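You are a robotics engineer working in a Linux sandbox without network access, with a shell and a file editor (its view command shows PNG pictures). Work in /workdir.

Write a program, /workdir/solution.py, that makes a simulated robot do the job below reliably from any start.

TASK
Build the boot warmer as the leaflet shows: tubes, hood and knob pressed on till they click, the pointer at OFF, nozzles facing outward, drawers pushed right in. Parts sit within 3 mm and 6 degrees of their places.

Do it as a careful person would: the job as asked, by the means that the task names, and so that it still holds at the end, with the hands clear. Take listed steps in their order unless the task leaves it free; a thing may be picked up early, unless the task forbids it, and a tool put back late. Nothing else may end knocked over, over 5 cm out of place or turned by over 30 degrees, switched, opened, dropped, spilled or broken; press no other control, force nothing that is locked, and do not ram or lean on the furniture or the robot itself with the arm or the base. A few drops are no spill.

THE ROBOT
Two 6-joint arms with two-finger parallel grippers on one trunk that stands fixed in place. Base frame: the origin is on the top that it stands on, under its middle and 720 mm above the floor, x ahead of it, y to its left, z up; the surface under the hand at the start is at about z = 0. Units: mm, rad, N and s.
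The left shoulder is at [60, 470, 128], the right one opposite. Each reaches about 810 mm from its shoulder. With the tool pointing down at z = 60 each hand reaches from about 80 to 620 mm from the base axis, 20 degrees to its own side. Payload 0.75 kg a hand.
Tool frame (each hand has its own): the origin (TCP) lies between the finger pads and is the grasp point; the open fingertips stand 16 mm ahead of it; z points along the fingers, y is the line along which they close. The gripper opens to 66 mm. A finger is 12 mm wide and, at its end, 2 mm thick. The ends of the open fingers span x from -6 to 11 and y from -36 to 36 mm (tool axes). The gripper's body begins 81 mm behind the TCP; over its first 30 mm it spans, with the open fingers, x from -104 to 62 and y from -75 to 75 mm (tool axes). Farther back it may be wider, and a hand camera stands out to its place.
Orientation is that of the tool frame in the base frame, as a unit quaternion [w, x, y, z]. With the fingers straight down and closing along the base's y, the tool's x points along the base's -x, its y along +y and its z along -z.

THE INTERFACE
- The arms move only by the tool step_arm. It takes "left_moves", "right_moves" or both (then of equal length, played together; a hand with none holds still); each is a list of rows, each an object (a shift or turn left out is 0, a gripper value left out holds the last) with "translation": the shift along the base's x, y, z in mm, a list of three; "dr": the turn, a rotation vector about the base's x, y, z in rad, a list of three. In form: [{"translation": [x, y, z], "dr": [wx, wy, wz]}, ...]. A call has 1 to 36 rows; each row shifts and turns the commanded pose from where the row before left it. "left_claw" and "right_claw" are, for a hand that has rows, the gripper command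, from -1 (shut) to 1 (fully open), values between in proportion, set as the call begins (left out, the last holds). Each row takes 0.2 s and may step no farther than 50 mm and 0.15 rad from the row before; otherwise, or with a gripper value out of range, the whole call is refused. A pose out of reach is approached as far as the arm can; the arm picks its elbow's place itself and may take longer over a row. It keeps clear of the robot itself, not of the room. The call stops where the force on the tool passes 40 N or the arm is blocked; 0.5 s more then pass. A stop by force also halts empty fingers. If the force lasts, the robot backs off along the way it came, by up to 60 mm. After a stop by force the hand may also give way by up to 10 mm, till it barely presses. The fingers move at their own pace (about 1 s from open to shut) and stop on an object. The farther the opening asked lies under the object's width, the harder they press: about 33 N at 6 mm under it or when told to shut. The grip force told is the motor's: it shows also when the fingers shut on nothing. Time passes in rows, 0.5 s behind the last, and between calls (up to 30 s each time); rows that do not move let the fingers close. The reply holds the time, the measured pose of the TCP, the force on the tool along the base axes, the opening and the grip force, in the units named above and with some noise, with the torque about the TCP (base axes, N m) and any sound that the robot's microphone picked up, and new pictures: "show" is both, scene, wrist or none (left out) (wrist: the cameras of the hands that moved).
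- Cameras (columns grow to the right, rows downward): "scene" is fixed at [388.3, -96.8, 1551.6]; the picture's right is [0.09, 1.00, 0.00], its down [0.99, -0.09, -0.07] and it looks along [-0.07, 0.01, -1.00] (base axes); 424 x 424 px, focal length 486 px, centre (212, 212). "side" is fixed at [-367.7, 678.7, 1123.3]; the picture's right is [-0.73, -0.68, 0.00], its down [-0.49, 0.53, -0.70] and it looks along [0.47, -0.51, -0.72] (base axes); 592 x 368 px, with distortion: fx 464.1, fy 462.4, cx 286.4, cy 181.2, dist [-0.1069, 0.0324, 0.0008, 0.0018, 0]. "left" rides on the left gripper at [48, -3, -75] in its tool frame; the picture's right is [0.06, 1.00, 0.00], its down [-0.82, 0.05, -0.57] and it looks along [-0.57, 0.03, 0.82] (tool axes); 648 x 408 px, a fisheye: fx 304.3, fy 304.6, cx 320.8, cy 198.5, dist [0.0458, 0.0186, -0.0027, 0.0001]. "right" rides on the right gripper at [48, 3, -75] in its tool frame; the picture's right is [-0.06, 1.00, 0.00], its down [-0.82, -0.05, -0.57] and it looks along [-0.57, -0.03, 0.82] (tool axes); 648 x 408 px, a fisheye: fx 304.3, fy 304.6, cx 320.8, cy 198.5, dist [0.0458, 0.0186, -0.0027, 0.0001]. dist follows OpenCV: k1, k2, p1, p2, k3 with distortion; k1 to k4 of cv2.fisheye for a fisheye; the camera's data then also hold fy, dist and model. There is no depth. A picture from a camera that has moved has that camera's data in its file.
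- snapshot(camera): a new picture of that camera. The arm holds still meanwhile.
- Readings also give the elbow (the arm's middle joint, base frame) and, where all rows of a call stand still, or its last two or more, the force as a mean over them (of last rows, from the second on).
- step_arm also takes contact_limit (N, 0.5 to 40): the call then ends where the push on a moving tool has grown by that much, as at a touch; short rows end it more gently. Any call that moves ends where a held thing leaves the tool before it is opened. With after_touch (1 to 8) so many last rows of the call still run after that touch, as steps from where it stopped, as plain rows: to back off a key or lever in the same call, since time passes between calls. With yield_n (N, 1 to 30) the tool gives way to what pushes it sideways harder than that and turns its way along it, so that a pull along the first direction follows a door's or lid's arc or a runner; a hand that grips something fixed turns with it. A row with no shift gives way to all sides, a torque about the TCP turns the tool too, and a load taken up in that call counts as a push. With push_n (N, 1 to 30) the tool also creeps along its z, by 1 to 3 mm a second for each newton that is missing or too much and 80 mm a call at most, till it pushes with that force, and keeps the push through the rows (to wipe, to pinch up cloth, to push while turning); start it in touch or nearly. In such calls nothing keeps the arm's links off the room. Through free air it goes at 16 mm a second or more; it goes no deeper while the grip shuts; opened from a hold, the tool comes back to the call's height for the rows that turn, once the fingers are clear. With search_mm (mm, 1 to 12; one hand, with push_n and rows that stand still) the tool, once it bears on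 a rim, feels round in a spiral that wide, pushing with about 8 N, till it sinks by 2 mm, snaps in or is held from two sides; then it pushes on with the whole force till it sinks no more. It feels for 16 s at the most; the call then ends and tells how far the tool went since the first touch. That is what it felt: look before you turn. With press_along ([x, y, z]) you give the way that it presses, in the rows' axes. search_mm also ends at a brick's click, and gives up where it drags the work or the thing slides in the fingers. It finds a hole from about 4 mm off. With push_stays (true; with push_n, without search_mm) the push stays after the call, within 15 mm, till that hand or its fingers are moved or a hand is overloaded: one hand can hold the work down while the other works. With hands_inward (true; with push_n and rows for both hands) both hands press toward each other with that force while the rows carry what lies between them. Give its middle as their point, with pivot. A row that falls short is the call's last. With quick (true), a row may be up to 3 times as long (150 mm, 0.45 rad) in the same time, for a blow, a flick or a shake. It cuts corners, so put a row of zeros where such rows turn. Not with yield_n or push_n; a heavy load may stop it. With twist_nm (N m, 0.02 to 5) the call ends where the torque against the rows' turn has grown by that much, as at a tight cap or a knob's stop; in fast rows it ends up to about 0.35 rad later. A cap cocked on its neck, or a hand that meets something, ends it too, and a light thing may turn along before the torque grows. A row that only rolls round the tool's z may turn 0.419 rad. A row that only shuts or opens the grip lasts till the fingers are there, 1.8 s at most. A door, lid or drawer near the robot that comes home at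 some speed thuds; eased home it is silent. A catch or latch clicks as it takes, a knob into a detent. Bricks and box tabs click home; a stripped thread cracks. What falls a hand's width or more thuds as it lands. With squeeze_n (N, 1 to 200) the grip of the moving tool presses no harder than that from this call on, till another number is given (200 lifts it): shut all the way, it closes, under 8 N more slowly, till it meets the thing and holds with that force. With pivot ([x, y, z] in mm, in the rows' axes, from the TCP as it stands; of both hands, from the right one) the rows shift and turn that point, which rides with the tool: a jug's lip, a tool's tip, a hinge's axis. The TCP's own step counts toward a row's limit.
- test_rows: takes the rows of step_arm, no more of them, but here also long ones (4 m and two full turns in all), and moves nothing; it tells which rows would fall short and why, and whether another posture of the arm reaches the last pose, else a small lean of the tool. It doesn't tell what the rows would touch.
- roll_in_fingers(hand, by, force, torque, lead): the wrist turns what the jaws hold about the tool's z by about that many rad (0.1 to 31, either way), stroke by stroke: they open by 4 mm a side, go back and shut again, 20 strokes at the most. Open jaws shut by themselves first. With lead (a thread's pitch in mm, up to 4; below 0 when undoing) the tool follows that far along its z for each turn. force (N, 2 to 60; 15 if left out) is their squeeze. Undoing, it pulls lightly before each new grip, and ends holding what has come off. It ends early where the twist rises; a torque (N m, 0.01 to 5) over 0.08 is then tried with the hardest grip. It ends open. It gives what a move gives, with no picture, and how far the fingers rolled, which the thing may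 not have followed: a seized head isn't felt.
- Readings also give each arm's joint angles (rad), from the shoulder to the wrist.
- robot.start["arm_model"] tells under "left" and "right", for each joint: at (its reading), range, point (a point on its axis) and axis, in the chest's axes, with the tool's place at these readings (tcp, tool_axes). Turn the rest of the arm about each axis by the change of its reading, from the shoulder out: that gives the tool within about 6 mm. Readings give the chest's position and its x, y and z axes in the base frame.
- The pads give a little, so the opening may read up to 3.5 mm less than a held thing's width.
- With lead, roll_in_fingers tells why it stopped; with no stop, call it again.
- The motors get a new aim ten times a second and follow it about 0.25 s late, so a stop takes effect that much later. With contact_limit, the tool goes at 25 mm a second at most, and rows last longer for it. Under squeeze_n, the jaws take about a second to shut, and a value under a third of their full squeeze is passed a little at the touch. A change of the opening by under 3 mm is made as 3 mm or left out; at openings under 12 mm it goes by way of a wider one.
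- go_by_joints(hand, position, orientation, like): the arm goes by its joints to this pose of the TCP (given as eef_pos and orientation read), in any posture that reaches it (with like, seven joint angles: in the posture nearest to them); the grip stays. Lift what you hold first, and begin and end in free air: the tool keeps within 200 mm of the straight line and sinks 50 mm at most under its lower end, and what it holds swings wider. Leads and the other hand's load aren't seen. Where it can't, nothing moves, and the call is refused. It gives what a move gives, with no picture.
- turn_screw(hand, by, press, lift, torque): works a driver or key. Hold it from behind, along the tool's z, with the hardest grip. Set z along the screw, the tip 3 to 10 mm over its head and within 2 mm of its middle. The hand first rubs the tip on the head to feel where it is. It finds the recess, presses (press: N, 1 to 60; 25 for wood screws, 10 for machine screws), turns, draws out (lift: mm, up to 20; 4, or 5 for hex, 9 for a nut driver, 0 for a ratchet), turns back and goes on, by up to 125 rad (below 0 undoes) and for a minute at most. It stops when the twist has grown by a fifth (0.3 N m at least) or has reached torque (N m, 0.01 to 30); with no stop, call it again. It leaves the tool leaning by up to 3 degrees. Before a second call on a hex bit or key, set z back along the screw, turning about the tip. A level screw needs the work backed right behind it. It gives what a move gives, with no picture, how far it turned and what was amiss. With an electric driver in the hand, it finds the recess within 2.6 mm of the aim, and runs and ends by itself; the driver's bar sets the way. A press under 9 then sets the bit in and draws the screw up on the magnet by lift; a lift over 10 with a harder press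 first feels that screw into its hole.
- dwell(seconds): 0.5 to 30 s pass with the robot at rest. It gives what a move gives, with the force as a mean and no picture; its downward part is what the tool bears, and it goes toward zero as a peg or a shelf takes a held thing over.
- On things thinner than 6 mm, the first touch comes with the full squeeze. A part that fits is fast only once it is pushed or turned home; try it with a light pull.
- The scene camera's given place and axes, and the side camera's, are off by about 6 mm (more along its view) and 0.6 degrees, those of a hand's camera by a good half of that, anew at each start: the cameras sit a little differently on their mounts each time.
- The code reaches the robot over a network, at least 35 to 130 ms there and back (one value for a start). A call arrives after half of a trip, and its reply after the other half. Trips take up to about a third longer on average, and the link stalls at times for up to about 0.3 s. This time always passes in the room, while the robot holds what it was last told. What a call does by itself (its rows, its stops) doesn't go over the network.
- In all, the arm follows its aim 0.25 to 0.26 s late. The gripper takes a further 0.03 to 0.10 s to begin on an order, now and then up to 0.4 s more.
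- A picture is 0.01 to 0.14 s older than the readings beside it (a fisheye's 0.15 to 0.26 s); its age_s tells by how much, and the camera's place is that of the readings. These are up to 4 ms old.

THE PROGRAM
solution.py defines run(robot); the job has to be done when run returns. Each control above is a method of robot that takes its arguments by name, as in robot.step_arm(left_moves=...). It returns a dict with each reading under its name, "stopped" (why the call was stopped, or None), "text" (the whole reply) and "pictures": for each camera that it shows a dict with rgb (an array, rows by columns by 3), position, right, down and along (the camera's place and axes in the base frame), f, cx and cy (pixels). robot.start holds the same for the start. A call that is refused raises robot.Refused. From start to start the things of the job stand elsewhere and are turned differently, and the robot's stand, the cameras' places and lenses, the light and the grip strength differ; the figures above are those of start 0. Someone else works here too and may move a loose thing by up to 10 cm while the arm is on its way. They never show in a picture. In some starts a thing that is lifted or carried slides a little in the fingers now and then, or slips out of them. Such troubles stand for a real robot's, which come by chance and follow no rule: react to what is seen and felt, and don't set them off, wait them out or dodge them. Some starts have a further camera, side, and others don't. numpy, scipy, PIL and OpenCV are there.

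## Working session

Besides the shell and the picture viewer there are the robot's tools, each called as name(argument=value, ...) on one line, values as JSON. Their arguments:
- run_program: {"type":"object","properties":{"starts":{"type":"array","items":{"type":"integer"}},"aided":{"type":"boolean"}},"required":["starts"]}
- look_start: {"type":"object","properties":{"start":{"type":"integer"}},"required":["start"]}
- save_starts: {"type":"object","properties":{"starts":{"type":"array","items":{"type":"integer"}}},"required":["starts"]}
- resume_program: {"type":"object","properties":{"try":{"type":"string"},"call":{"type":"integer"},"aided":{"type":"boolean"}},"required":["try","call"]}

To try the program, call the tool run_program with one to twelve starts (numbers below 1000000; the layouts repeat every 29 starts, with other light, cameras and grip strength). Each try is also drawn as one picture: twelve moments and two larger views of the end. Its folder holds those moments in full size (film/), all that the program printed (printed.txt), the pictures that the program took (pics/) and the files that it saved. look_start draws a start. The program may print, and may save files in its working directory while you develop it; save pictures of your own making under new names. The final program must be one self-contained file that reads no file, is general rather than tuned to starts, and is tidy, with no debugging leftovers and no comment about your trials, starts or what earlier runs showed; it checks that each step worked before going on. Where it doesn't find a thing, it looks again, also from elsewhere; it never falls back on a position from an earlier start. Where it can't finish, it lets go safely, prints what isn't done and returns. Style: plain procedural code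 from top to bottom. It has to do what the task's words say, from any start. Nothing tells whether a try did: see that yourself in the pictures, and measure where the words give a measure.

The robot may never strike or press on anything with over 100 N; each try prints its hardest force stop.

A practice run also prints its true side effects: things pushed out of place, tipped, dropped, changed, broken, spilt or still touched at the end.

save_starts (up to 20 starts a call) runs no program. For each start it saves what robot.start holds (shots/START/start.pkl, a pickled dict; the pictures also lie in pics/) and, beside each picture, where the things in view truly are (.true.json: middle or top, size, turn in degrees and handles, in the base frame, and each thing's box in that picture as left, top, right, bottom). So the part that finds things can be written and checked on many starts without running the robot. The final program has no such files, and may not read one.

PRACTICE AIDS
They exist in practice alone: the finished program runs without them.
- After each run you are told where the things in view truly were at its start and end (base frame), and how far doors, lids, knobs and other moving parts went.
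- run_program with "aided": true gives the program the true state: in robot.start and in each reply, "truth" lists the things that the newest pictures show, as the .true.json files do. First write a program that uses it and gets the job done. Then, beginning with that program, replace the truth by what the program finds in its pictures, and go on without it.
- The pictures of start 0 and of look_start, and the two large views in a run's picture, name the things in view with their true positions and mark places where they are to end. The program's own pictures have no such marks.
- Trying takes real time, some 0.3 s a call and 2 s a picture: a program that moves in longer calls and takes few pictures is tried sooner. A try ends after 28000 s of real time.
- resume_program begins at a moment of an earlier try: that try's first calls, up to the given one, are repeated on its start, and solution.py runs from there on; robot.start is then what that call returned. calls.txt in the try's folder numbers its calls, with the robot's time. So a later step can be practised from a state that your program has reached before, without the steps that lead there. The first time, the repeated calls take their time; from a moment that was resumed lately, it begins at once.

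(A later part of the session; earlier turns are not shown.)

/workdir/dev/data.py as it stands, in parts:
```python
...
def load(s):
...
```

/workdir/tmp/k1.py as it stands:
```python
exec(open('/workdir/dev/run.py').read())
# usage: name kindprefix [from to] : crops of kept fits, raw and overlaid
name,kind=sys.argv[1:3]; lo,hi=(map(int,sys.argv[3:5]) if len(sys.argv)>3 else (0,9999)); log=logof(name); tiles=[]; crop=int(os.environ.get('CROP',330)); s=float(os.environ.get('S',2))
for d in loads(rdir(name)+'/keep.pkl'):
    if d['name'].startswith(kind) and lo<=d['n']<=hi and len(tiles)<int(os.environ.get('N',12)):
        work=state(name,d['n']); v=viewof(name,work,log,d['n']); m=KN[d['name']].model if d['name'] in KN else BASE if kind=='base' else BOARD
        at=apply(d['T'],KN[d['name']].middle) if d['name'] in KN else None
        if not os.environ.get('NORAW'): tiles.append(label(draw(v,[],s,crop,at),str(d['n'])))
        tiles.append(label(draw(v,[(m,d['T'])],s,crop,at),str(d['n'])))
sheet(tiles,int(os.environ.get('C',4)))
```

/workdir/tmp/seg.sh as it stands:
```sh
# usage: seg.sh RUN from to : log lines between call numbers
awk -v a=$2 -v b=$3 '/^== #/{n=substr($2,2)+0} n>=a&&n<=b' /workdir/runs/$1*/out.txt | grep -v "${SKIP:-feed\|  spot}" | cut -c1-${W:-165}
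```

run_program(starts=[104,105,106,107,108,109,110,111,112,113,114,115], aided=true)

```text
start 104: the program ran to its end; ended at 1158 s after 648 calls; force stops 0; side effects: none; picture: runs/028_start104/film.png
truly, at the start (base frame, mm): orange nozzle middle [389.0, 240.0, 49.0], turned 0.0 degrees; orange nozzle middle [322.0, -183.0, 24.0], turned 39.0 degrees; orange nozzle middle [436.0, 306.0, 21.0], turned 13.0 degrees; orange nozzle middle [406.0, -278.0, 26.0], turned -85.0 degrees; white filter cartridge middle [134.0, 341.0, 27.0], turned 154.0 degrees; blue drip drawer middle [190.0, 263.0, 22.0], turned 127.0 degrees; white filter cartridge middle [88.0, -330.0, 22.0], turned -39.0 degrees; blue drip drawer middle [140.0, -150.0, 21.0], turned -154.0 degrees; long air tube middle [400.0, 410.0, 89.0], turned -90.0 degrees; long air tube middle [400.0, -360.0, 89.0], turned -90.0 degrees; short air tube middle [309.0, 461.0, 23.0], turned 103.0 degrees; short air tube middle [272.0, -365.0, 27.0], turned 23.0 degrees; grey filter hood middle [231.0, 435.0, 25.0], turned 160.0 degrees; red timer knob middle [229.0, -297.0, 18.0], turned 61.0 degrees; boot warmer base middle [295.0, 25.0, 49.0], turned -90.0 degrees; beige work board middle [295.0, 25.0, 14.0], turned -90.0 degrees
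truly, at the end (base frame, mm): orange nozzle middle [254.0, 136.0, 181.0], turned 89.0 degrees; orange nozzle middle [340.0, -86.0, 241.0], turned -87.0 degrees; orange nozzle middle [252.0, -86.0, 181.0], turned -91.0 degrees; orange nozzle middle [338.0, 136.0, 241.0], turned 93.0 degrees; white filter cartridge middle [299.0, 24.0, 81.0], turned 90.0 degrees; blue drip drawer middle [297.0, 134.0, 29.0], turned 90.0 degrees; white filter cartridge middle [337.0, 24.0, 81.0], turned 90.0 degrees; blue drip drawer middle [295.0, -84.0, 29.0], turned -90.0 degrees; long air tube middle [339.0, 120.0, 141.0], turned -144.0 degrees; long air tube middle [339.0, -70.0, 141.0], turned -134.0 degrees; short air tube middle [253.0, 120.0, 111.0], turned 69.0 degrees; short air tube middle [253.0, -70.0, 111.0], turned 176.0 degrees; grey filter hood middle [318.0, 25.0, 95.0], turned 90.0 degrees; red timer knob middle [250.0, 25.0, 88.0], turned -87.0 degrees; leaflet middle [569.0, -360.0, 133.0], turned -90.0 degrees; leaflet middle [569.0, 410.0, 133.0], turned -90.0 degrees

start 105: the program ran to its end; ended at 1235 s after 668 calls; force stops 0; side effects: none; picture: runs/028_start105/film.png
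truly, at the start (base frame, mm): orange nozzle middle [439.0, 140.0, 49.0], turned 0.0 degrees; orange nozzle middle [357.0, -363.0, 30.0], turned 176.0 degrees; orange nozzle middle [439.0, 220.0, 49.0], turned 0.0 degrees; orange nozzle middle [410.0, -414.0, 24.0], turned 113.0 degrees; white filter cartridge middle [355.0, 375.0, 10.0], turned 1.0 degrees; blue drip drawer middle [295.0, 155.0, 22.0], turned -4.0 degrees; white filter cartridge middle [396.0, -539.0, 22.0], turned -66.0 degrees; blue drip drawer middle [188.0, -279.0, 20.0], turned 38.0 degrees; long air tube middle [450.0, 310.0, 89.0], turned -90.0 degrees; long air tube middle [475.0, -493.0, 25.0], turned -180.0 degrees; short air tube middle [349.0, 252.0, 27.0], turned -150.0 degrees; short air tube middle [342.0, -472.0, 26.0], turned -5.0 degrees; grey filter hood middle [236.0, 349.0, 23.0], turned 77.0 degrees; red timer knob middle [240.0, -420.0, 18.0], turned -125.0 degrees; boot warmer base middle [345.0, -75.0, 49.0], turned -90.0 degrees; beige work board middle [345.0, -75.0, 14.0], turned -90.0 degrees
truly, at the end (base frame, mm): orange nozzle middle [302.0, -185.0, 181.0], turned -91.0 degrees; orange nozzle middle [389.0, 37.0, 241.0], turned 90.0 degrees; orange nozzle middle [302.0, 37.0, 181.0], turned 91.0 degrees; orange nozzle middle [388.0, -186.0, 241.0], turned -90.0 degrees; white filter cartridge middle [386.0, -74.0, 81.0], turned -90.0 degrees; blue drip drawer middle [346.0, 34.0, 29.0], turned 90.0 degrees; white filter cartridge middle [348.0, -74.0, 81.0], turned 90.0 degrees; blue drip drawer middle [346.0, -184.0, 29.0], turned -90.0 degrees; long air tube middle [388.0, 20.0, 141.0], turned -90.0 degrees; long air tube middle [388.0, -170.0, 141.0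], turned 166.0 degrees; short air tube middle [302.0, -170.0, 111.0], turned 153.0 degrees; short air tube middle [302.0, 20.0, 111.0], turned -161.0 degrees; grey filter hood middle [367.0, -75.0, 95.0], turned -90.0 degrees; red timer knob middle [299.0, -75.0, 88.0], turned -90.0 degrees; leaflet middle [619.0, -460.0, 133.0], turned -90.0 degrees; leaflet middle [619.0, 310.0, 133.0], turned -90.0 degrees

start 106: the program ran to its end; ended at 212 s after 40 calls; force stops 1, the hardest at 43 N; side effects: none; picture: runs/028_start106/film.png
truly, at the start (base frame, mm): orange nozzle middle [370.0, 294.0, 24.0], turned 144.0 degrees; orange nozzle middle [456.0, -175.0, 30.0], turned -153.0 degrees; orange nozzle middle [455.0, 307.0, 24.0], turned -145.0 degrees; orange nozzle middle [439.0, -320.0, 49.0], turned 0.0 degrees; white filter cartridge middle [251.0, 283.0, 31.0], turned 12.0 degrees; blue drip drawer middle [167.0, 183.0, 18.0], turned -70.0 degrees; white filter cartridge middle [300.0, -498.0, 22.0], turned -161.0 degrees; blue drip drawer middle [192.0, -194.0, 21.0], turned -60.0 degrees; long air tube middle [450.0, 360.0, 89.0], turned -91.0 degrees; long air tube middle [450.0, -410.0, 89.0], turned -90.0 degrees; short air tube middle [306.0, 455.0, 18.0], turned 87.0 degrees; short air tube middle [385.0, -457.0, 24.0], turned -133.0 degrees; grey filter hood middle [202.0, 372.0, 21.0], turned -29.0 degrees; red timer knob middle [201.0, -365.0, 18.0], turned 41.0 degrees; boot warmer base middle [345.0, -25.0, 49.0], turned -90.0 degrees; beige work board middle [345.0, -25.0, 14.0], turned -90.0 degrees
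truly, at the end (base frame, mm): orange nozzle middle [370.0, 294.0, 24.0], turned 144.0 degrees; orange nozzle middle [456.0, -175.0, 30.0], turned -153.0 degrees; orange nozzle middle [455.0, 307.0, 24.0], turned -145.0 degrees; orange nozzle middle [439.0, -320.0, 49.0], turned 0.0 degrees; white filter cartridge middle [251.0, 283.0, 31.0], turned 12.0 degrees; blue drip drawer middle [167.0, 183.0, 18.0], turned -70.0 degrees; white filter cartridge middle [300.0, -498.0, 22.0], turned -161.0 degrees; blue drip drawer middle [192.0, -194.0, 21.0], turned -60.0 degrees; long air tube middle [450.0, 359.0, 89.0], turned -92.0 degrees; long air tube middle [450.0, -410.0, 89.0], turned -90.0 degrees; short air tube middle [306.0, 455.0, 18.0], turned 87.0 degrees; short air tube middle [385.0, -457.0, 24.0], turned -133.0 degrees; grey filter hood middle [202.0, 372.0, 21.0], turned -29.0 degrees; red timer knob middle [201.0, -365.0, 18.0], turned 41.0 degrees; leaflet middle [608.0, -391.0, 133.0], turned -89.0 degrees; leaflet middle [619.0, 360.0, 133.0], turned -90.0 degrees
stopped in row 12 (left hand): the force on the tool passed its limit at 43 N (the readings are from after the stop); the commanded pose is now the measured one
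not done: a drawer is not fitted
not done: a drawer is not fitted
not done: a cartridge is not fitted
not done: a cartridge is not fitted
not done: a hood is not fitted
not done: a knob is not fitted
not done: a long tube is not fitted
not done: a long tube is not fitted
not done: a short tube is not fitted
not done: a short tube is not fitted
not done: a nozzle is not fitted
not done: a nozzle is not fitted
not done: a nozzle is not fitted
not done: a nozzle is not fitted

start 107: the program ran to its end; ended at 1090 s after 616 calls; force stops 0; side effects: none; picture: runs/028_start107/film.png
truly, at the start (base frame, mm): orange nozzle middle [439.0, 190.0, 49.0], turned 0.0 degrees; orange nozzle middle [371.0, -227.0, 24.0], turned -37.0 degrees; orange nozzle middle [431.0, 295.0, 24.0], turned -125.0 degrees; orange nozzle middle [499.0, -267.0, 20.0], turned 142.0 degrees; white filter cartridge middle [338.0, 250.0, 31.0], turned -157.0 degrees; blue drip drawer middle [200.0, 121.0, 22.0], turned 73.0 degrees; white filter cartridge middle [327.0, -263.0, 31.0], turned 179.0 degrees; blue drip drawer middle [245.0, -239.0, 22.0], turned -90.0 degrees; long air tube middle [379.0, 436.0, 18.0], turned 89.0 degrees; long air tube middle [437.0, -468.0, 22.0], turned -67.0 degrees; short air tube middle [297.0, 347.0, 27.0], turned -36.0 degrees; short air tube middle [306.0, -481.0, 20.0], turned 164.0 degrees; grey filter hood middle [203.0, 346.0, 25.0], turned -71.0 degrees; red timer knob middle [255.0, -339.0, 18.0], turned 127.0 degrees; boot warmer base middle [345.0, -25.0, 49.0], turned -90.0 degrees; beige work board middle [345.0, -25.0, 14.0], turned -90.0 degrees
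truly, at the end (base frame, mm): orange nozzle middle [302.0, 85.0, 181.0], turned 89.0 degrees; orange nozzle middle [303.0, -136.0, 181.0], turned -90.0 degrees; orange nozzle middle [388.0, 85.0, 241.0], turned 90.0 degrees; orange nozzle middle [388.0, -136.0, 241.0], turned -90.0 degrees; blue drip drawer middle [346.0, 85.0, 29.0], turned 90.0 degrees; white filter cartridge middle [349.0, -25.0, 81.0], turned 90.0 degrees; blue drip drawer middle [346.0, -134.0, 29.0], turned -90.0 degrees; long air tube middle [388.0, 70.0, 141.0], turned -169.0 degrees; long air tube middle [388.0, -120.0, 141.0], turned -104.0 degrees; short air tube middle [302.0, 70.0, 111.0], turned 154.0 degrees; short air tube middle [302.0, -120.0, 111.0], turned -101.0 degrees; grey filter hood middle [367.0, -25.0, 95.0], turned 90.0 degrees; red timer knob middle [299.0, -25.0, 88.0], turned -89.0 degrees; leaflet middle [619.0, 360.0, 133.0], turned -90.0 degrees; leaflet middle [619.0, -410.0, 133.0], turned -90.0 degrees

start 108: the program ran to its end; ended at 1196 s after 635 calls; force stops 0; side effects: none; picture: runs/028_start108/film.png
truly, at the start (base frame, mm): orange nozzle middle [389.0, 240.0, 49.0], turned 0.0 degrees; orange nozzle middle [301.0, -148.0, 24.0], turned -7.0 degrees; orange nozzle middle [389.0, 320.0, 49.0], turned 0.0 degrees; orange nozzle middle [389.0, -270.0, 49.0], turned 0.0 degrees; white filter cartridge middle [419.0, 92.0, 31.0], turned 47.0 degrees; blue drip drawer middle [56.0, 256.0, 13.0], turned 101.0 degrees; white filter cartridge middle [227.0, -348.0, 31.0], turned 49.0 degrees; blue drip drawer middle [143.0, -166.0, 21.0], turned -125.0 degrees; long air tube middle [330.0, 546.0, 17.0], turned -7.0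 degrees; long air tube middle [387.0, -458.0, 18.0], turned 103.0 degrees; short air tube middle [271.0, 434.0, 26.0], turned 178.0 degrees; short air tube middle [251.0, -429.0, 18.0], turned -58.0 degrees; grey filter hood middle [230.0, 364.0, 25.0], turned -93.0 degrees; red timer knob middle [142.0, -310.0, 15.0], turned -149.0 degrees; boot warmer base middle [295.0, 25.0, 49.0], turned -90.0 degrees; beige work board middle [295.0, 25.0, 14.0], turned -90.0 degrees
truly, at the end (base frame, mm): orange nozzle middle [337.0, 136.0, 241.0], turned 90.0 degrees; orange nozzle middle [339.0, -86.0, 241.0], turned -90.0 degrees; orange nozzle middle [252.0, 136.0, 181.0], turned 91.0 degrees; orange nozzle middle [253.0, -86.0, 181.0], turned -89.0 degrees; white filter cartridge middle [298.0, 25.0, 81.0], turned -90.0 degrees; blue drip drawer middle [296.0, -84.0, 29.0], turned -90.0 degrees; white filter cartridge middle [336.0, 26.0, 81.0], turned -89.0 degrees; blue drip drawer middle [294.0, 134.0, 29.0], turned 90.0 degrees; long air tube middle [338.0, 120.0, 141.0], turned -144.0 degrees; long air tube middle [338.0, -70.0, 141.0], turned 100.0 degrees; short air tube middle [252.0, 120.0, 111.0], turned 108.0 degrees; short air tube middle [252.0, -70.0, 111.0], turned -166.0 degrees; grey filter hood middle [317.0, 25.0, 95.0], turned 90.0 degrees; red timer knob middle [249.0, 25.0, 88.0], turned -90.0 degrees; leaflet middle [569.0, -360.0, 133.0], turned -90.0 degrees; leaflet middle [569.0, 410.0, 133.0], turned -90.0 degrees

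start 109: the program ran to its end; ended at 1194 s after 662 calls; force stops 0; side effects: none; picture: runs/028_start109/film.png
truly, at the start (base frame, mm): orange nozzle middle [518.0, 129.0, 21.0], turned -29.0 degrees; orange nozzle middle [439.0, -240.0, 49.0], turned 0.0 degrees; orange nozzle middle [439.0, 270.0, 49.0], turned 0.0 degrees; orange nozzle middle [480.0, -270.0, 21.0], turned -49.0 degrees; white filter cartridge middle [323.0, 228.0, 31.0], turned -22.0 degrees; blue drip drawer middle [179.0, 98.0, 19.0], turned 115.0 degrees; white filter cartridge middle [327.0, -371.0, 31.0], turned -72.0 degrees; blue drip drawer middle [332.0, -248.0, 22.0], turned -83.0 degrees; long air tube middle [501.0, 324.0, 22.0], turned -4.0 degrees; long air tube middle [450.0, -410.0, 89.0], turned -90.0 degrees; short air tube middle [402.0, 300.0, 27.0], turned -76.0 degrees; short air tube middle [320.0, -537.0, 18.0], turned 56.0 degrees; grey filter hood middle [244.0, 301.0, 25.0], turned 175.0 degrees; red timer knob middle [261.0, -389.0, 18.0], turned -37.0 degrees; boot warmer base middle [345.0, -25.0, 49.0], turned -90.0 degrees; beige work board middle [345.0, -25.0, 14.0], turned -90.0 degrees
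truly, at the end (base frame, mm): orange nozzle middle [387.0, 88.0, 241.0], turned 92.0 degrees; orange nozzle middle [302.0, -134.0, 181.0], turned -90.0 degrees; orange nozzle middle [300.0, 87.0, 181.0], turned 91.0 degrees; orange nozzle middle [388.0, -134.0, 241.0], turned -90.0 degrees; white filter cartridge middle [385.0, -23.0, 81.0], turned 91.0 degrees; blue drip drawer middle [344.0, 86.0, 29.0], turned 90.0 degrees; white filter cartridge middle [347.0, -23.0, 81.0], turned 90.0 degrees; blue drip drawer middle [345.0, -133.0, 29.0], turned -90.0 degrees; long air tube middle [387.0, 72.0, 141.0], turned 55.0 degrees; long air tube middle [388.0, -118.0, 141.0], turned -38.0 degrees; short air tube middle [301.0, 72.0, 111.0], turned 123.0 degrees; short air tube middle [302.0, -118.0, 111.0], turned -120.0 degrees; grey filter hood middle [366.0, -23.0, 95.0], turned -90.0 degrees; red timer knob middle [298.0, -24.0, 88.0], turned -90.0 degrees; leaflet middle [619.0, 360.0, 133.0], turned -90.0 degrees; leaflet middle [619.0, -410.0, 133.0], turned -90.0 degrees
nozzle: there is no way to move the nozzle; trying again

start 110: the program ran to its end; ended at 1215 s after 629 calls; force stops 0; side effects: none; picture: runs/028_start110/film.png
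truly, at the start (base frame, mm): orange nozzle middle [441.0, 181.0, 49.0], turned -171.0 degrees; orange nozzle middle [439.0, -240.0, 49.0], turned 0.0 degrees; orange nozzle middle [513.0, 250.0, 21.0], turned 42.0 degrees; orange nozzle middle [442.0, -352.0, 24.0], turned 160.0 degrees; white filter cartridge middle [254.0, 416.0, 27.0], turned 82.0 degrees; blue drip drawer middle [237.0, 171.0, 22.0], turned 13.0 degrees; white filter cartridge middle [375.0, -342.0, 31.0], turned -142.0 degrees; blue drip drawer middle [206.0, -259.0, 22.0], turned 74.0 degrees; long air tube middle [456.0, 402.0, 24.0], turned -164.0 degrees; long air tube middle [504.0, -410.0, 17.0], turned -1.0 degrees; short air tube middle [327.0, 361.0, 27.0], turned 170.0 degrees; short air tube middle [310.0, -565.0, 18.0], turned -106.0 degrees; grey filter hood middle [205.0, 285.0, 25.0], turned 71.0 degrees; red timer knob middle [260.0, -393.0, 18.0], turned 2.0 degrees; boot warmer base middle [345.0, -25.0, 49.0], turned -90.0 degrees; beige work board middle [345.0, -25.0, 14.0], turned -90.0 degrees
truly, at the end (base frame, mm): orange nozzle middle [304.0, 85.0, 181.0], turned 90.0 degrees; orange nozzle middle [304.0, -136.0, 181.0], turned -90.0 degrees; orange nozzle middle [390.0, 85.0, 241.0], turned 88.0 degrees; orange nozzle middle [390.0, -137.0, 241.0], turned -90.0 degrees; white filter cartridge middle [387.0, -26.0, 81.0], turned -90.0 degrees; blue drip drawer middle [347.0, 84.0, 29.0], turned 90.0 degrees; white filter cartridge middle [350.0, -25.0, 81.0], turned -90.0 degrees; blue drip drawer middle [347.0, -135.0, 29.0], turned -90.0 degrees; long air tube middle [390.0, 69.0, 141.0], turned 46.0 degrees; long air tube middle [389.0, -121.0, 141.0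], turned -26.0 degrees; short air tube middle [304.0, 69.0, 111.0], turned 79.0 degrees; short air tube middle [303.0, -121.0, 111.0], turned -116.0 degrees; grey filter hood middle [369.0, -26.0, 95.0], turned -90.0 degrees; red timer knob middle [301.0, -26.0, 88.0], turned -90.0 degrees; leaflet middle [621.0, -410.0, 133.0], turned -90.0 degrees; leaflet middle [619.0, 360.0, 133.0], turned -90.0 degrees
drawer: stopped in row 18 (left hand): the held thing left the tool; the commanded pose is now the measured one; trying again

start 111: the program ran to its end; ended at 1109 s after 448 calls; force stops 0; side effects: none; picture: runs/028_start111/film.png
truly, at the start (base frame, mm): orange nozzle middle [442.0, 135.0, 27.0], turned -52.0 degrees; orange nozzle middle [445.0, -187.0, 24.0], turned -32.0 degrees; orange nozzle middle [439.0, 270.0, 49.0], turned 0.0 degrees; orange nozzle middle [484.0, -354.0, 21.0], turned 78.0 degrees; white filter cartridge middle [376.0, 281.0, 31.0], turned -74.0 degrees; blue drip drawer middle [187.0, 172.0, 20.0], turned 74.0 degrees; white filter cartridge middle [266.0, -336.0, 31.0], turned -22.0 degrees; blue drip drawer middle [245.0, -239.0, 22.0], turned -90.0 degrees; long air tube middle [338.0, 415.0, 23.0], turned 142.0 degrees; long air tube middle [417.0, -456.0, 23.0], turned -168.0 degrees; short air tube middle [296.0, 416.0, 22.0], turned 136.0 degrees; short air tube middle [291.0, -477.0, 23.0], turned -20.0 degrees; grey filter hood middle [189.0, 374.0, 21.0], turned 174.0 degrees; red timer knob middle [192.0, -393.0, 15.0], turned 31.0 degrees; boot warmer base middle [345.0, -25.0, 49.0], turned -90.0 degrees; beige work board middle [345.0, -25.0, 14.0], turned -90.0 degrees
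truly, at the end (base frame, mm): orange nozzle middle [442.0, 135.0, 27.0], turned -52.0 degrees; orange nozzle middle [445.0, -187.0, 24.0], turned -32.0 degrees; orange nozzle middle [439.0, 270.0, 49.0], turned 0.0 degrees; orange nozzle middle [483.0, -354.0, 21.0], turned 79.0 degrees; white filter cartridge middle [386.0, -25.0, 81.0], turned -90.0 degrees; blue drip drawer middle [346.0, 84.0, 29.0], turned 90.0 degrees; white filter cartridge middle [348.0, -25.0, 81.0], turned -90.0 degrees; blue drip drawer middle [346.0, -134.0, 29.0], turned -90.0 degrees; long air tube middle [388.0, 70.0, 141.0], turned -163.0 degrees; long air tube middle [440.0, -623.0, 18.0], turned 85.0 degrees; short air tube middle [296.0, 416.0, 22.0], turned 136.0 degrees; short air tube middle [291.0, -477.0, 23.0], turned -20.0 degrees; grey filter hood middle [367.0, -25.0, 95.0], turned 90.0 degrees; red timer knob middle [299.0, -25.0, 88.0], turned -90.0 degrees; leaflet middle [619.0, -410.0, 133.0], turned -90.0 degrees; leaflet middle [619.0, 360.0, 133.0], turned -90.0 degrees
drawer: it is not where it was; trying again
knob: it has slipped too far in the fingers; trying again
long tube: it is not where it was; trying again
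long tube: it is not where it was; trying again
long tube: there is no way to move the long tube; trying again
long tube: there is no way to move the long tube; trying again
long tube: there is no way to move the long tube; trying again
long tube: there is no way to move the long tube; trying again
long tube: there is no way to move the long tube; trying again
the long tube could not be fitted
not done: a long tube is not fitted
not done: a short tube is not fitted
not done: a short tube is not fitted
not done: a nozzle is not fitted
not done: a nozzle is not fitted
not done: a nozzle is not fitted
not done: a nozzle is not fitted

start 112: the program ran to its end; ended at 1313 s after 677 calls; force stops 0; side effects: none; picture: runs/028_start112/film.png
truly, at the start (base frame, mm): orange nozzle middle [448.0, 201.0, 24.0], turned -5.0 degrees; orange nozzle middle [439.0, -190.0, 49.0], turned 0.0 degrees; orange nozzle middle [408.0, 290.0, 27.0], turned 46.0 degrees; orange nozzle middle [492.0, -310.0, 21.0], turned -114.0 degrees; white filter cartridge middle [333.0, 325.0, 31.0], turned -98.0 degrees; blue drip drawer middle [249.0, 221.0, 22.0], turned 150.0 degrees; white filter cartridge middle [385.0, -413.0, 27.0], turned -90.0 degrees; blue drip drawer middle [211.0, -208.0, 22.0], turned -135.0 degrees; long air tube middle [487.0, 278.0, 25.0], turned -159.0 degrees; long air tube middle [424.0, -496.0, 17.0], turned -10.0 degrees; short air tube middle [375.0, 410.0, 59.0], turned -90.0 degrees; short air tube middle [284.0, -402.0, 24.0], turned -18.0 degrees; grey filter hood middle [258.0, 409.0, 25.0], turned 30.0 degrees; red timer knob middle [162.0, -327.0, 9.0], turned 62.0 degrees; boot warmer base middle [345.0, 25.0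, 49.0], turned -90.0 degrees; beige work board middle [345.0, 25.0, 14.0], turned -90.0 degrees
truly, at the end (base frame, mm): orange nozzle middle [389.0, -86.0, 241.0], turned -88.0 degrees; orange nozzle middle [302.0, -86.0, 181.0], turned -90.0 degrees; orange nozzle middle [302.0, 136.0, 181.0], turned 89.0 degrees; orange nozzle middle [388.0, 136.0, 241.0], turned 89.0 degrees; white filter cartridge middle [349.0, 25.0, 81.0], turned 90.0 degrees; blue drip drawer middle [346.0, 134.0, 29.0], turned 90.0 degrees; white filter cartridge middle [386.0, 25.0, 81.0], turned -90.0 degrees; blue drip drawer middle [345.0, -84.0, 29.0], turned -90.0 degrees; long air tube middle [388.0, 120.0, 141.0], turned -138.0 degrees; long air tube middle [388.0, -70.0, 141.0], turned 28.0 degrees; short air tube middle [302.0, 120.0, 111.0], turned -167.0 degrees; short air tube middle [302.0, -70.0, 111.0], turned -169.0 degrees; grey filter hood middle [367.0, 25.0, 95.0], turned -90.0 degrees; red timer knob middle [299.0, 25.0, 88.0], turned -90.0 degrees; leaflet middle [613.0, -345.0, 133.0], turned -91.0 degrees; leaflet middle [619.0, 410.0, 133.0], turned -90.0 degrees
drawer: it is not where it was; trying again
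drawer: stopped in row 4 (right hand): the held thing left the tool; the commanded pose is now the measured one; trying again
long tube: stopped in row 4 (right hand): the held thing left the tool; the commanded pose is now the measured one; trying again

start 113: the program ran to its end; ended at 1230 s after 613 calls; force stops 0; side effects: none; picture: runs/028_start113/film.png
truly, at the start (base frame, mm): orange nozzle middle [484.0, 169.0, 22.0], turned -31.0 degrees; orange nozzle middle [439.0, -240.0, 49.0], turned 0.0 degrees; orange nozzle middle [439.0, 270.0, 49.0], turned 0.0 degrees; orange nozzle middle [439.0, -320.0, 49.0], turned 0.0 degrees; white filter cartridge middle [306.0, 439.0, 10.0], turned 38.0 degrees; blue drip drawer middle [188.0, 211.0, 20.0], turned -104.0 degrees; white filter cartridge middle [162.0, -324.0, 22.0], turned 113.0 degrees; blue drip drawer middle [245.0, -239.0, 22.0], turned -90.0 degrees; long air tube middle [423.0, 393.0, 87.0], turned 28.0 degrees; long air tube middle [398.0, -569.0, 18.0], turned -106.0 degrees; short air tube middle [382.0, 318.0, 27.0], turned -99.0 degrees; short air tube middle [302.0, -457.0, 23.0], turned -178.0 degrees; grey filter hood middle [241.0, 382.0, 25.0], turned -136.0 degrees; red timer knob middle [282.0, -379.0, 18.0], turned -108.0 degrees; leaflet middle [619.0, 360.0, 133.0], turned -90.0 degrees; boot warmer base middle [345.0, -25.0, 49.0], turned -90.0 degrees
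truly, at the end (base frame, mm): orange nozzle middle [393.0, 84.0, 241.0], turned 90.0 degrees; orange nozzle middle [388.0, -139.0, 241.0], turned -90.0 degrees; orange nozzle middle [308.0, 85.0, 181.0], turned 88.0 degrees; orange nozzle middle [301.0, -136.0, 181.0], turned -92.0 degrees; white filter cartridge middle [388.0, -27.0, 81.0], turned -92.0 degrees; blue drip drawer middle [351.0, 83.0, 29.0], turned 88.0 degrees; white filter cartridge middle [351.0, -26.0, 81.0], turned -92.0 degrees; blue drip drawer middle [345.0, -135.0, 29.0], turned -92.0 degrees; long air tube middle [393.0, 68.0, 141.0], turned -22.0 degrees; long air tube middle [387.0, -122.0, 141.0], turned 144.0 degrees; short air tube middle [302.0, -120.0, 111.0], turned 173.0 degrees; short air tube middle [307.0, 70.0, 111.0], turned 179.0 degrees; grey filter hood middle [369.0, -27.0, 95.0], turned 88.0 degrees; red timer knob middle [301.0, -25.0, 88.0], turned -92.0 degrees; leaflet middle [619.0, -410.0, 133.0], turned -90.0 degrees; leaflet middle [619.0, 360.0, 133.0], turned -90.0 degrees
drawer: it is not where it was; trying again

start 114: the program ran to its end; ended at 1408 s after 744 calls; force stops 0; side effects: none; picture: runs/028_start114/film.png
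truly, at the start (base frame, mm): orange nozzle middle [354.0, 194.0, 24.0], turned -152.0 degrees; orange nozzle middle [398.0, -82.0, 26.0], turned 73.0 degrees; orange nozzle middle [452.0, 263.0, 21.0], turned -144.0 degrees; orange nozzle middle [432.0, -222.0, 30.0], turned 116.0 degrees; white filter cartridge middle [235.0, 373.0, 31.0], turned -29.0 degrees; blue drip drawer middle [154.0, 213.0, 22.0], turned 8.0 degrees; white filter cartridge middle [314.0, -221.0, 31.0], turned -73.0 degrees; blue drip drawer middle [142.0, -169.0, 21.0], turned 76.0 degrees; long air tube middle [400.0, 410.0, 89.0], turned -90.0 degrees; long air tube middle [428.0, -388.0, 24.0], turned 150.0 degrees; short air tube middle [321.0, 458.0, 22.0], turned -15.0 degrees; short air tube middle [289.0, -354.0, 27.0], turned 13.0 degrees; grey filter hood middle [232.0, 440.0, 25.0], turned 93.0 degrees; red timer knob middle [169.0, -286.0, 18.0], turned -50.0 degrees; boot warmer base middle [295.0, 25.0, 49.0], turned -90.0 degrees; beige work board middle [295.0, 25.0, 14.0], turned -90.0 degrees
truly, at the end (base frame, mm): orange nozzle middle [252.0, 138.0, 181.0], turned 89.0 degrees; orange nozzle middle [336.0, 138.0, 241.0], turned 94.0 degrees; orange nozzle middle [338.0, -83.0, 241.0], turned -91.0 degrees; orange nozzle middle [253.0, -84.0, 181.0], turned -90.0 degrees; blue drip drawer middle [295.0, 136.0, 29.0], turned 90.0 degrees; white filter cartridge middle [336.0, 27.0, 81.0], turned 90.0 degrees; blue drip drawer middle [295.0, -82.0, 29.0], turned -90.0 degrees; long air tube middle [338.0, 122.0, 141.0], turned -98.0 degrees; long air tube middle [338.0, -68.0, 141.0], turned 168.0 degrees; short air tube middle [252.0, 122.0, 111.0], turned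 145.0 degrees; short air tube middle [252.0, -68.0, 111.0], turned -171.0 degrees; grey filter hood middle [317.0, 27.0, 95.0], turned -90.0 degrees; red timer knob middle [249.0, 27.0, 88.0], turned -89.0 degrees; leaflet middle [572.0, 411.0, 133.0], turned -89.0 degrees; leaflet middle [569.0, -360.0, 133.0], turned -90.0 degrees
nozzle: it has slipped too far in the fingers; trying again
drawer: its place is not where it was; trying again

start 115: the program ran to its end; ended at 1248 s after 688 calls; force stops 0; side effects: none; picture: runs/028_start115/film.png
truly, at the start (base frame, mm): orange nozzle middle [439.0, 190.0, 49.0], turned 0.0 degrees; orange nozzle middle [444.0, -200.0, 24.0], turned 106.0 degrees; orange nozzle middle [476.0, 240.0, 22.0], turned 67.0 degrees; orange nozzle middle [500.0, -290.0, 20.0], turned 134.0 degrees; white filter cartridge middle [292.0, 434.0, 10.0], turned -141.0 degrees; blue drip drawer middle [254.0, 187.0, 22.0], turned -41.0 degrees; white filter cartridge middle [158.0, -315.0, 10.0], turned -72.0 degrees; blue drip drawer middle [329.0, -236.0, 22.0], turned -161.0 degrees; long air tube middle [450.0, 360.0, 89.0], turned -90.0 degrees; long air tube middle [450.0, -410.0, 89.0], turned -90.0 degrees; short air tube middle [356.0, 302.0, 27.0], turned 5.0 degrees; short air tube middle [386.0, -529.0, 18.0], turned 88.0 degrees; grey filter hood middle [231.0, 411.0, 22.0], turned -179.0 degrees; red timer knob middle [254.0, -336.0, 18.0], turned 134.0 degrees; boot warmer base middle [345.0, -25.0, 49.0], turned -90.0 degrees; beige work board middle [345.0, -25.0, 14.0], turned -90.0 degrees
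truly, at the end (base frame, mm): orange nozzle middle [300.0, 86.0, 181.0], turned 94.0 degrees; orange nozzle middle [388.0, -136.0, 241.0], turned -90.0 degrees; orange nozzle middle [387.0, 86.0, 241.0], turned 91.0 degrees; orange nozzle middle [302.0, -136.0, 181.0], turned -90.0 degrees; white filter cartridge middle [386.0, -25.0, 81.0], turned 89.0 degrees; blue drip drawer middle [346.0, 84.0, 29.0], turned 90.0 degrees; white filter cartridge middle [348.0, -25.0, 81.0], turned 91.0 degrees; blue drip drawer middle [346.0, -134.0, 29.0], turned -90.0 degrees; long air tube middle [388.0, 70.0, 141.0], turned -36.0 degrees; long air tube middle [388.0, -120.0, 141.0], turned 19.0 degrees; short air tube middle [302.0, -120.0, 111.0], turned 143.0 degrees; short air tube middle [302.0, 70.0, 111.0], turned 72.0 degrees; grey filter hood middle [367.0, -25.0, 95.0], turned 90.0 degrees; red timer knob middle [299.0, -25.0, 88.0], turned -91.0 degrees; leaflet middle [619.0, 360.0, 133.0], turned -90.0 degrees; leaflet middle [619.0, -410.0, 133.0], turned -90.0 degrees
```

```bash
cd /workdir && cat runs/028_start106/out.txt | cut -c1-200 | grep -v "  spot" | head -40; cat tmp/j1.py; cat tmp/c1.py
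```

```text
   #39 stopped in row 12 (left hand): the force on the tool passed its limit at 43 N (the readings are from after the stop); the commanded pose is now the measured one []
!! GAVE UP Traceback (most recent call last):
  File "solution.py", line 2118, in run
    restore(work) or (set_up(work), take_stock(work))  #D
                                    ~~~~~~~~~~^^^^^^
  File "solution.py", line 1456, in take_stock
    search_bench(work, lacking(work))
    ~~~~~~~~~~~~^^^^^^^^^^^^^^^^^^^^^
  File "solution.py", line 1445, in search_bench
    review(work, corners, 12)
    ~~~~~~^^^^^^^^^^^^^^^^^^^
  File "solution.py", line 1416, in review
    views, doubtful = list(tour(work, arm, bench_spots(work, *corners), count, (210, 320))), []
                      ~~~~^^^^^^^^^^^^^^^^^^^^^^^^^^^^^^^^^^^^^^^^^^^^^^^^^^^^^^^^^^^^^^^^^
  File "solution.py", line 1004, in tour
    yield look(arm, travel(work, arm, q, picture=True))
                    ~~~~~~^^^^^^^^^^^^^^^^^^^^^^^^^^^^
  File "solution.py", line 930, in travel
    return steer(work, arm, way, opening=opening, **options)
  File "solution.py", line 835, in steer
    reply = drive(work, arm, commands, **options)
  File "solution.py", line 813, in drive
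    reply = step(work, arm, rows, show="wrist" if picture else "none", **options)
  File "solution.py", line 798, in step
    raise Trouble(reply["stopped"])
<run_path>.Trouble: stopped in row 12 (left hand): the force on the tool passed its limit at 43 N (the readings are from after the stop); the commanded pose is now the measured one

END #40 t=212 cpu=71 mem=285 ['drawer', 'drawer', 'cartridge', 'cartridge', 'hood', 'knob', 'long tube', 'long tube', 'short tube', 'short tube', 'nozzle', 'nozzle', 'nozzle', 'nozzle']
exec(open('/workdir/dev/run.py').read())
name,a,b=sys.argv[1],int(sys.argv[2]),int(sys.argv[3]); log=logof(name); w=state(name,a)
np.set_printoptions(precision=2)
for n in range(a,b+1):
    nm,k,r=log[n-1]; hs=[h for h in SIDE if h+'_moves' in k]
    if not hs: continue
    h=hs[0]; arm=w.arms[h]; take_readings(w,r)
    print(n,h[0],'%.1f'%r['time'],len(k[h+'_moves']),arm.q,r[h+'_eef_pos'],r[h+'_elbow'],r[h+'_ft_force'],r[h+'_torque'],'guard %.0f'%guard_gap(arm.q[None],arm.opening)[0])
    if len(sys.argv)>4 and n==int(sys.argv[4]): print(r['text']); print(np.array([[*m.get('translation',[0,0,0]),*m.get('dr',[0,0,0])] for m in k[h+'_moves']]))
exec(open('/workdir/dev/run.py').read())
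name,a,b=sys.argv[1],int(sys.argv[2]),int(sys.argv[3]); log=logof(name); w=state(name,a)
for n in range(a,b+1):
    nm,k,r=log[n-1]; hs=[h for h in SIDE if h+'_moves' in k]
    if not hs: continue
    h=hs[0]; arm=w.arms[h]; take_readings(w,r); T=tool_pose(arm); F=apply(T,hand_points(arm.opening)); B=apply(T,BODY_POINTS); cl=part_cloud(w); d,i=nearest(cl,F,20)
    print(n,h[0],len(k[h+'_moves']),np.sum([m.get('translation',[0,0,0]) for m in k[h+'_moves']],0),'|',T[:3,3],T[:3,2],'F',arm.force,'o',arm.opening,'sup %.1f/%.0f room %.0f part %.1f'%(support_gap(w,F).min(),support_gap(w,B).min(),room_gap(w,np.vstack([F,B])).min(),d.min()),getattr(getattr(cl.owners[i[d.argmin()]],'kind',None),'name','')[:2])
```

View /workdir/runs/028_start106/film.png

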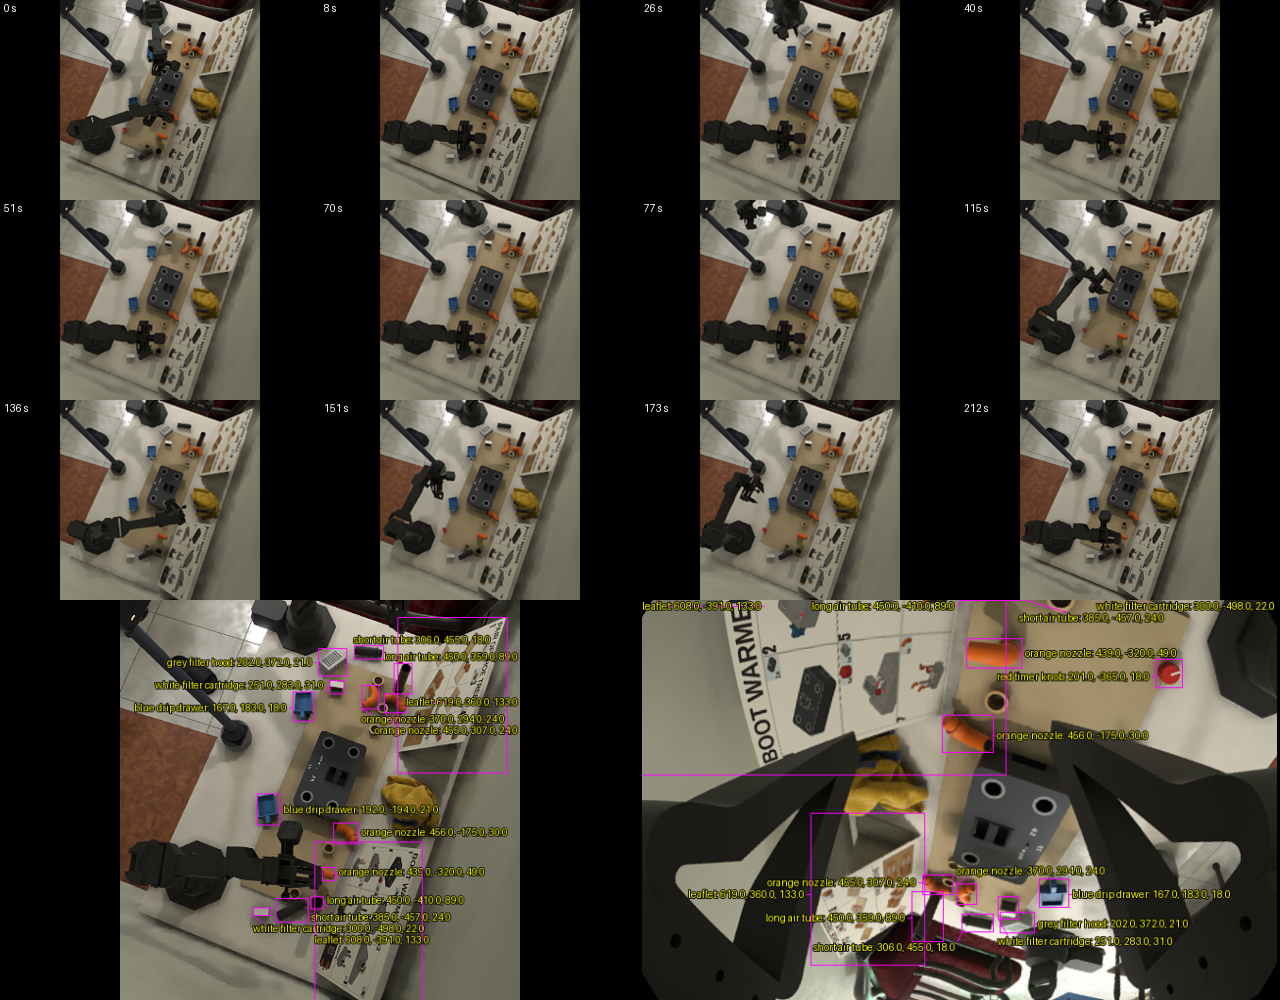

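```bash
cd /workdir && export OMP_NUM_THREADS=1; grep "  spot\|again" runs/028_start106/out.txt | cut -c1-70 | paste - - ; python3 - <<'E'
import pickle,numpy as np
np.set_printoptions(precision=1,suppress=True,linewidth=200)
log=pickle.load(open('/workdir/runs/028_start106/log.pkl','rb'))
for n in range(36,41):
    nm,k,r=log[n-1]; h='left' if 'left_moves' in k else 'right'
    print(n,h,len(k[h+'_moves']),r['time'],r[h+'_eef_pos'],r[h+'_orientation'],r[h+'_joint angles'],r[h+'_elbow'],r[h+'_ft_force'],r[h+'_torque'])
k=log[38][1]; print(np.cumsum([m.get('translation',[0,0,0]) for m in k['left_moves']],0)[::2]+log[37][2]['left_eef_pos'])
E
```

```text
   spot nozzle 0.67 [110.  331.9  23.6]	   spot nozzle 0.65 [ 24.7 319.5  24.1]
   spot drawer 0.67 [-177.8  208.6   17.7]	   spot short tube 0.74 [-39.5 480.3  19.2]
   spot long tube 0.39 [-10.1 486.9  21.5]	   spot short tube 0.28 [-225.5  432.4    6.6]
   spot hood 0.68 [-143.1  397.3   21.5]	   spot hood 0.37 [-159.1  369.3   22.2]
   spot hood 0.34 [162.1 230.9  34.8]	   spot cartridge 0.81 [-94.2 308.4  31.3]
   spot cartridge 0.26 [-51.5 457.8  33.6]	   spot nozzle 0.76 [  94.1 -295.4   50.1]
   spot nozzle 0.69 [ 111.3 -149.7   30.7]	   spot drawer 0.75 [-152.6 -169.3   20.5]
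   spot knob 0.76 [-144.3 -340.4   17.9]	   spot long tube 0.74 [ 105.2 -385.5   89.4]
   spot short tube 0.53 [  40.  -432.4   24.6]	   spot short tube 0.29 [ 190.9 -501.7   26.5]
   spot hood 0.24 [ 150.1 -334.5   35.4]	   spot cartridge 0.81 [ -44.9 -473.7   22.3]
   spot cartridge 0.29 [-297.5 -614.    25.1]	
36 right 22 173.3 [136.5, -206.5, 245.9] [0.066, 0.968, -0.027, 0.241] [1.627, -0.22, 0.0, 1.834, -0.476, 1.7, -1.48] [60.0, -477.1, 433.9] [0.0, 0.6, 1.9] [-0.03, -0.05, -0.03]
37 right 13 176.9 [477.7, -198.4, 237.5] [0.08, 0.972, -0.015, 0.222] [0.742, 0.319, 0.0, 1.182, -0.428, 1.426, -2.353] [171.1, -367.9, 394.2] [-3.6, -3.9, -1.5] [-0.05, 0.1, -0.01]
38 right 13 205.9 [396.7, -363.8, 383.0] [-0.132, 0.771, -0.615, 0.1] [0.319, -0.122, 0.0, 1.213, -0.024, 1.721, -1.484] [81.1, -463.0, 433.1] [2.7, 1.2, 3.1] [0.01, -0.08, 0.0]
39 left 12 209.1 [429.7, 381.7, 179.1] [-0.237, -0.207, 0.948, -0.045] [0.113, 0.356, 0.0, 1.325, 0.246, 1.885, 0.567] [218.9, 451.9, 388.1] [1.3, 0.3, 5.4] [-0.11, -0.11, 0.01]
40 left 8 211.6 [393.5, 365.4, 383.2] [0.154, -0.133, 0.977, -0.069] [0.309, -0.141, 0.0, 1.232, -0.007, 1.712, 0.574] [75.9, 464.9, 433.1] [1.9, -0.2, 0.4] [-0.02, 0.12, -0.02]
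[[411.8 361.1 347.3]
 [425.9 365.2 298.4]
 [434.1 371.8 249.9]
 [436.6 380.  202.8]
 [433.6 389.1 157.9]
 [430.3 393.8 136.6]]
```

```bash
cd /workdir && export OMP_NUM_THREADS=1; SKIP="feed\|  spot\|support\|press\|eased" sh tmp/seg.sh 028_start111 380 450 | head -50; python3 - <<'E'
import pickle,numpy as np
log=pickle.load(open('/workdir/runs/028_start111/log.pkl','rb')); last=None
for n,(nm,k,r) in enumerate(log,1):
    for t in r.get('truth',[]) if r.get('pictures') else []:
        if 'long' in t['name'] and t['centre'][1]<-300:
            v=np.round([*t['centre'],t['yaw']])
            if last is None or np.abs(v-last).max()>2: print(n,v)
            last=v
E
```

```text
== #381 t=902 long tube left cost 3.4 grip 105 from [ -7.1 439.2  23.4] to seat [42.8 94.6 79. ]
   seen 0.47 [ 0.6  1.5  0.3  0.8  0.6 -0.6] err[ 0.7 -0.2 -0.1] yaw -31/142 tilt 85/86
   seen 0.45 [-1.1 -1.8 -0.1 -0.1 -0.   0.1] err[ 0.7 -0.3 -0. ] yaw -31/142 tilt 86/86
   at [-0.4  0.5 -0.2  2.4 -0.4 -2.6] [-2.7  0.7  1.2]
   shut 29.8 31 [-0.5  0.1 -0.2]
   held 0.77 505 [ 0.9 -0.3 -0.4  0.3 -0.1 -2. ] open 29.8 err[ 1.6 -1.2  2.4] yaw -31/143 tilt 86/86
   held 0.59 357 [-0.3  0.   0.  -0.1  0.2  0.1] open 29.8 err[2.1 2.3 1. ] yaw 62/-161 tilt 2/3
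   held 0.61 370 [ 0.2  0.1 -0.1  0.  -0.2 -0.5] open 29.8 err[1.6 2.7 1. ] yaw 60/-163 tilt 1/1
   mouth [0. 0.] [ 0.   0.3 21. ] [0.1 0.1 0.3]
   #405 None ['heard: snap']
!! TROUBLE #410 there is no way to move the long tube
   again long tube 0.51 2436 [-0.5 -0.7 -0.4]
!! TROUBLE #418 there is no way to move the long tube
   again long tube 0.55 2232 [ 0.3  0.  -0.2]
!! TROUBLE #426 there is no way to move the long tube
   again long tube 0.53 2361 [-0.1  0.  -0.2]
!! TROUBLE #433 there is no way to move the long tube
   again long tube 0.55 2385 [0.1 0.4 0.6]
!! TROUBLE #440 there is no way to move the long tube
   again long tube 0.49 2283 [-0.1  0.1 -0.1]
!! GAVE UP Traceback (most recent call last):
  File "solution.py", line 2122, in run
    fill(work, seats)
    ~~~~^^^^^^^^^^^^^
  File "solution.py", line 2094, in fill
    raise Trouble(f"the {kind.name} could not be fitted")
<run_path>.Trouble: the long tube could not be fitted

END #448 t=1109 cpu=226 mem=315 ['long tube', 'short tube', 'short tube', 'nozzle', 'nozzle', 'nozzle', 'nozzle']
3 [ 417. -456.   23. -168.]
311 [ 440. -623.   18.   85.]
```

```bash
cd /workdir && export OMP_NUM_THREADS=1; SKIP="feed\|  spot\|support\|press\|eased\|held\|  at\|shut" sh tmp/seg.sh 028_start111 290 380 | head -50; python3 - <<'E'
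import pickle,numpy as np
log=pickle.load(open('/workdir/runs/028_start111/log.pkl','rb')); last=None
for n,(nm,k,r) in enumerate(log,1):
    for t in r.get('truth',[]) if r.get('pictures') else []:
        if 'long' in t['name'] and t['centre'][1]<-300 and 270<n<325: print(n,np.round([*t['centre'],t['yaw'],t['tilt']]),end='; ')
E
python3 tmp/k1.py 028_start111 long 300 420 >/dev/null; ls runs/028_start111/pics | tail -4
```

```text
== #319 t=750 knob right cost 0.4 grip 115 from [  -3.8 -241.2   18. ] to seat [-46.3  -0.6  79.5]
   seen 0.62 [-0.9 -0.3  0.7 -0.7 -0.1  0. ] err[-0.4 -0.3  0. ] yaw -2/179 tilt 1/0
   seen 0.52 [ 2.   2.3  1.8 -0.8  1.1 -2.6] err[-1.2  0.8 -2.5] yaw 0/179 tilt 4/0
   mouth [0. 0.] [-0.7  0.5 17.2] [-3.1 -5.9 -1.7]
   #350 None ['heard: snap']
   placed knob 0.69 [ 0.3 -0.4 -0.8  0.2 -0.   0.4] err[ 0.3 -0.6  0.8] yaw 89/-90 tilt 0/0
== #356 t=804 long tube right cost 1.7 grip 60 from [  71.8 -431.9   22.9] to seat [ 43.4 -95.6  79. ]
   seen 0.05 [ -4.  -61.9 167.9 -32.1  -7.4  -1.3] err[-55.3 158.6   3.5] yaw -97/85 tilt 84/91
!! TROUBLE #357 it is not where it was
   again nozzle 0.60 1404 [0.4 0.1 0.2]
   again short tube 0.57 1518 [0.4 0.  0. ]
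   again long tube 0.03 1905 [-33.7  -4.9   5.9]
== #365 t=843 long tube left cost 4.1 grip 136 from [ -6.8 439.9  23.1] to seat [42.8 94.6 79. ]
   seen 0.33 [-0.5  0.5  0.  -0.1  0.4 -0.1] err[0.1 0.3 0. ] yaw -33/142 tilt 85/86
   seen 0.25 [ 0.9 -0.4 -0.9 -0.6 -1.7  0.5] err[-0.5 -1.4  0.5] yaw -35/142 tilt 86/86
!! TROUBLE #369 it is not where it was
   again nozzle 0.60 1275 [ 0.6 -0.8 -1.4]
   again long tube 0.45 2124 [-0.2 -1.1  0.4]
   again short tube 0.50 1818 [-0.6 -0.1  0.2]
288 [ 417. -457.   23. -166.   95.]; 289 [ 417. -457.   23. -166.   95.]; 291 [ 417. -457.   23. -166.   95.]; 293 [ 417. -457.   23. -166.   95.]; 300 [ 417. -457.   23. -166.   95.]; 301 [ 417. -457.   23. -166.   95.]; 311 [ 440. -623.   18.   85.   91.]; 312 [ 440. -623.   18.   85.   91.]; 313 [ 440. -623.   18.   85.   91.]; 314 [ 440. -623.   18.   85.   91.]; 315 [ 440. -623.   18.   85.   91.]; 316 [ 440. -623.   18.   85.   91.]; 317 [ 440. -623.   18.   85.   91.]; 318 [ 440. -623.   18.   85.   91.]; 319 [ 440. -623.   18.   85.   91.]; 320 [ 440. -623.   18.   85.   91.]; 322 [ 440. -623.   18.   85.   91.]; 492_right.json
492_right.png
493_right.json
493_right.png
```

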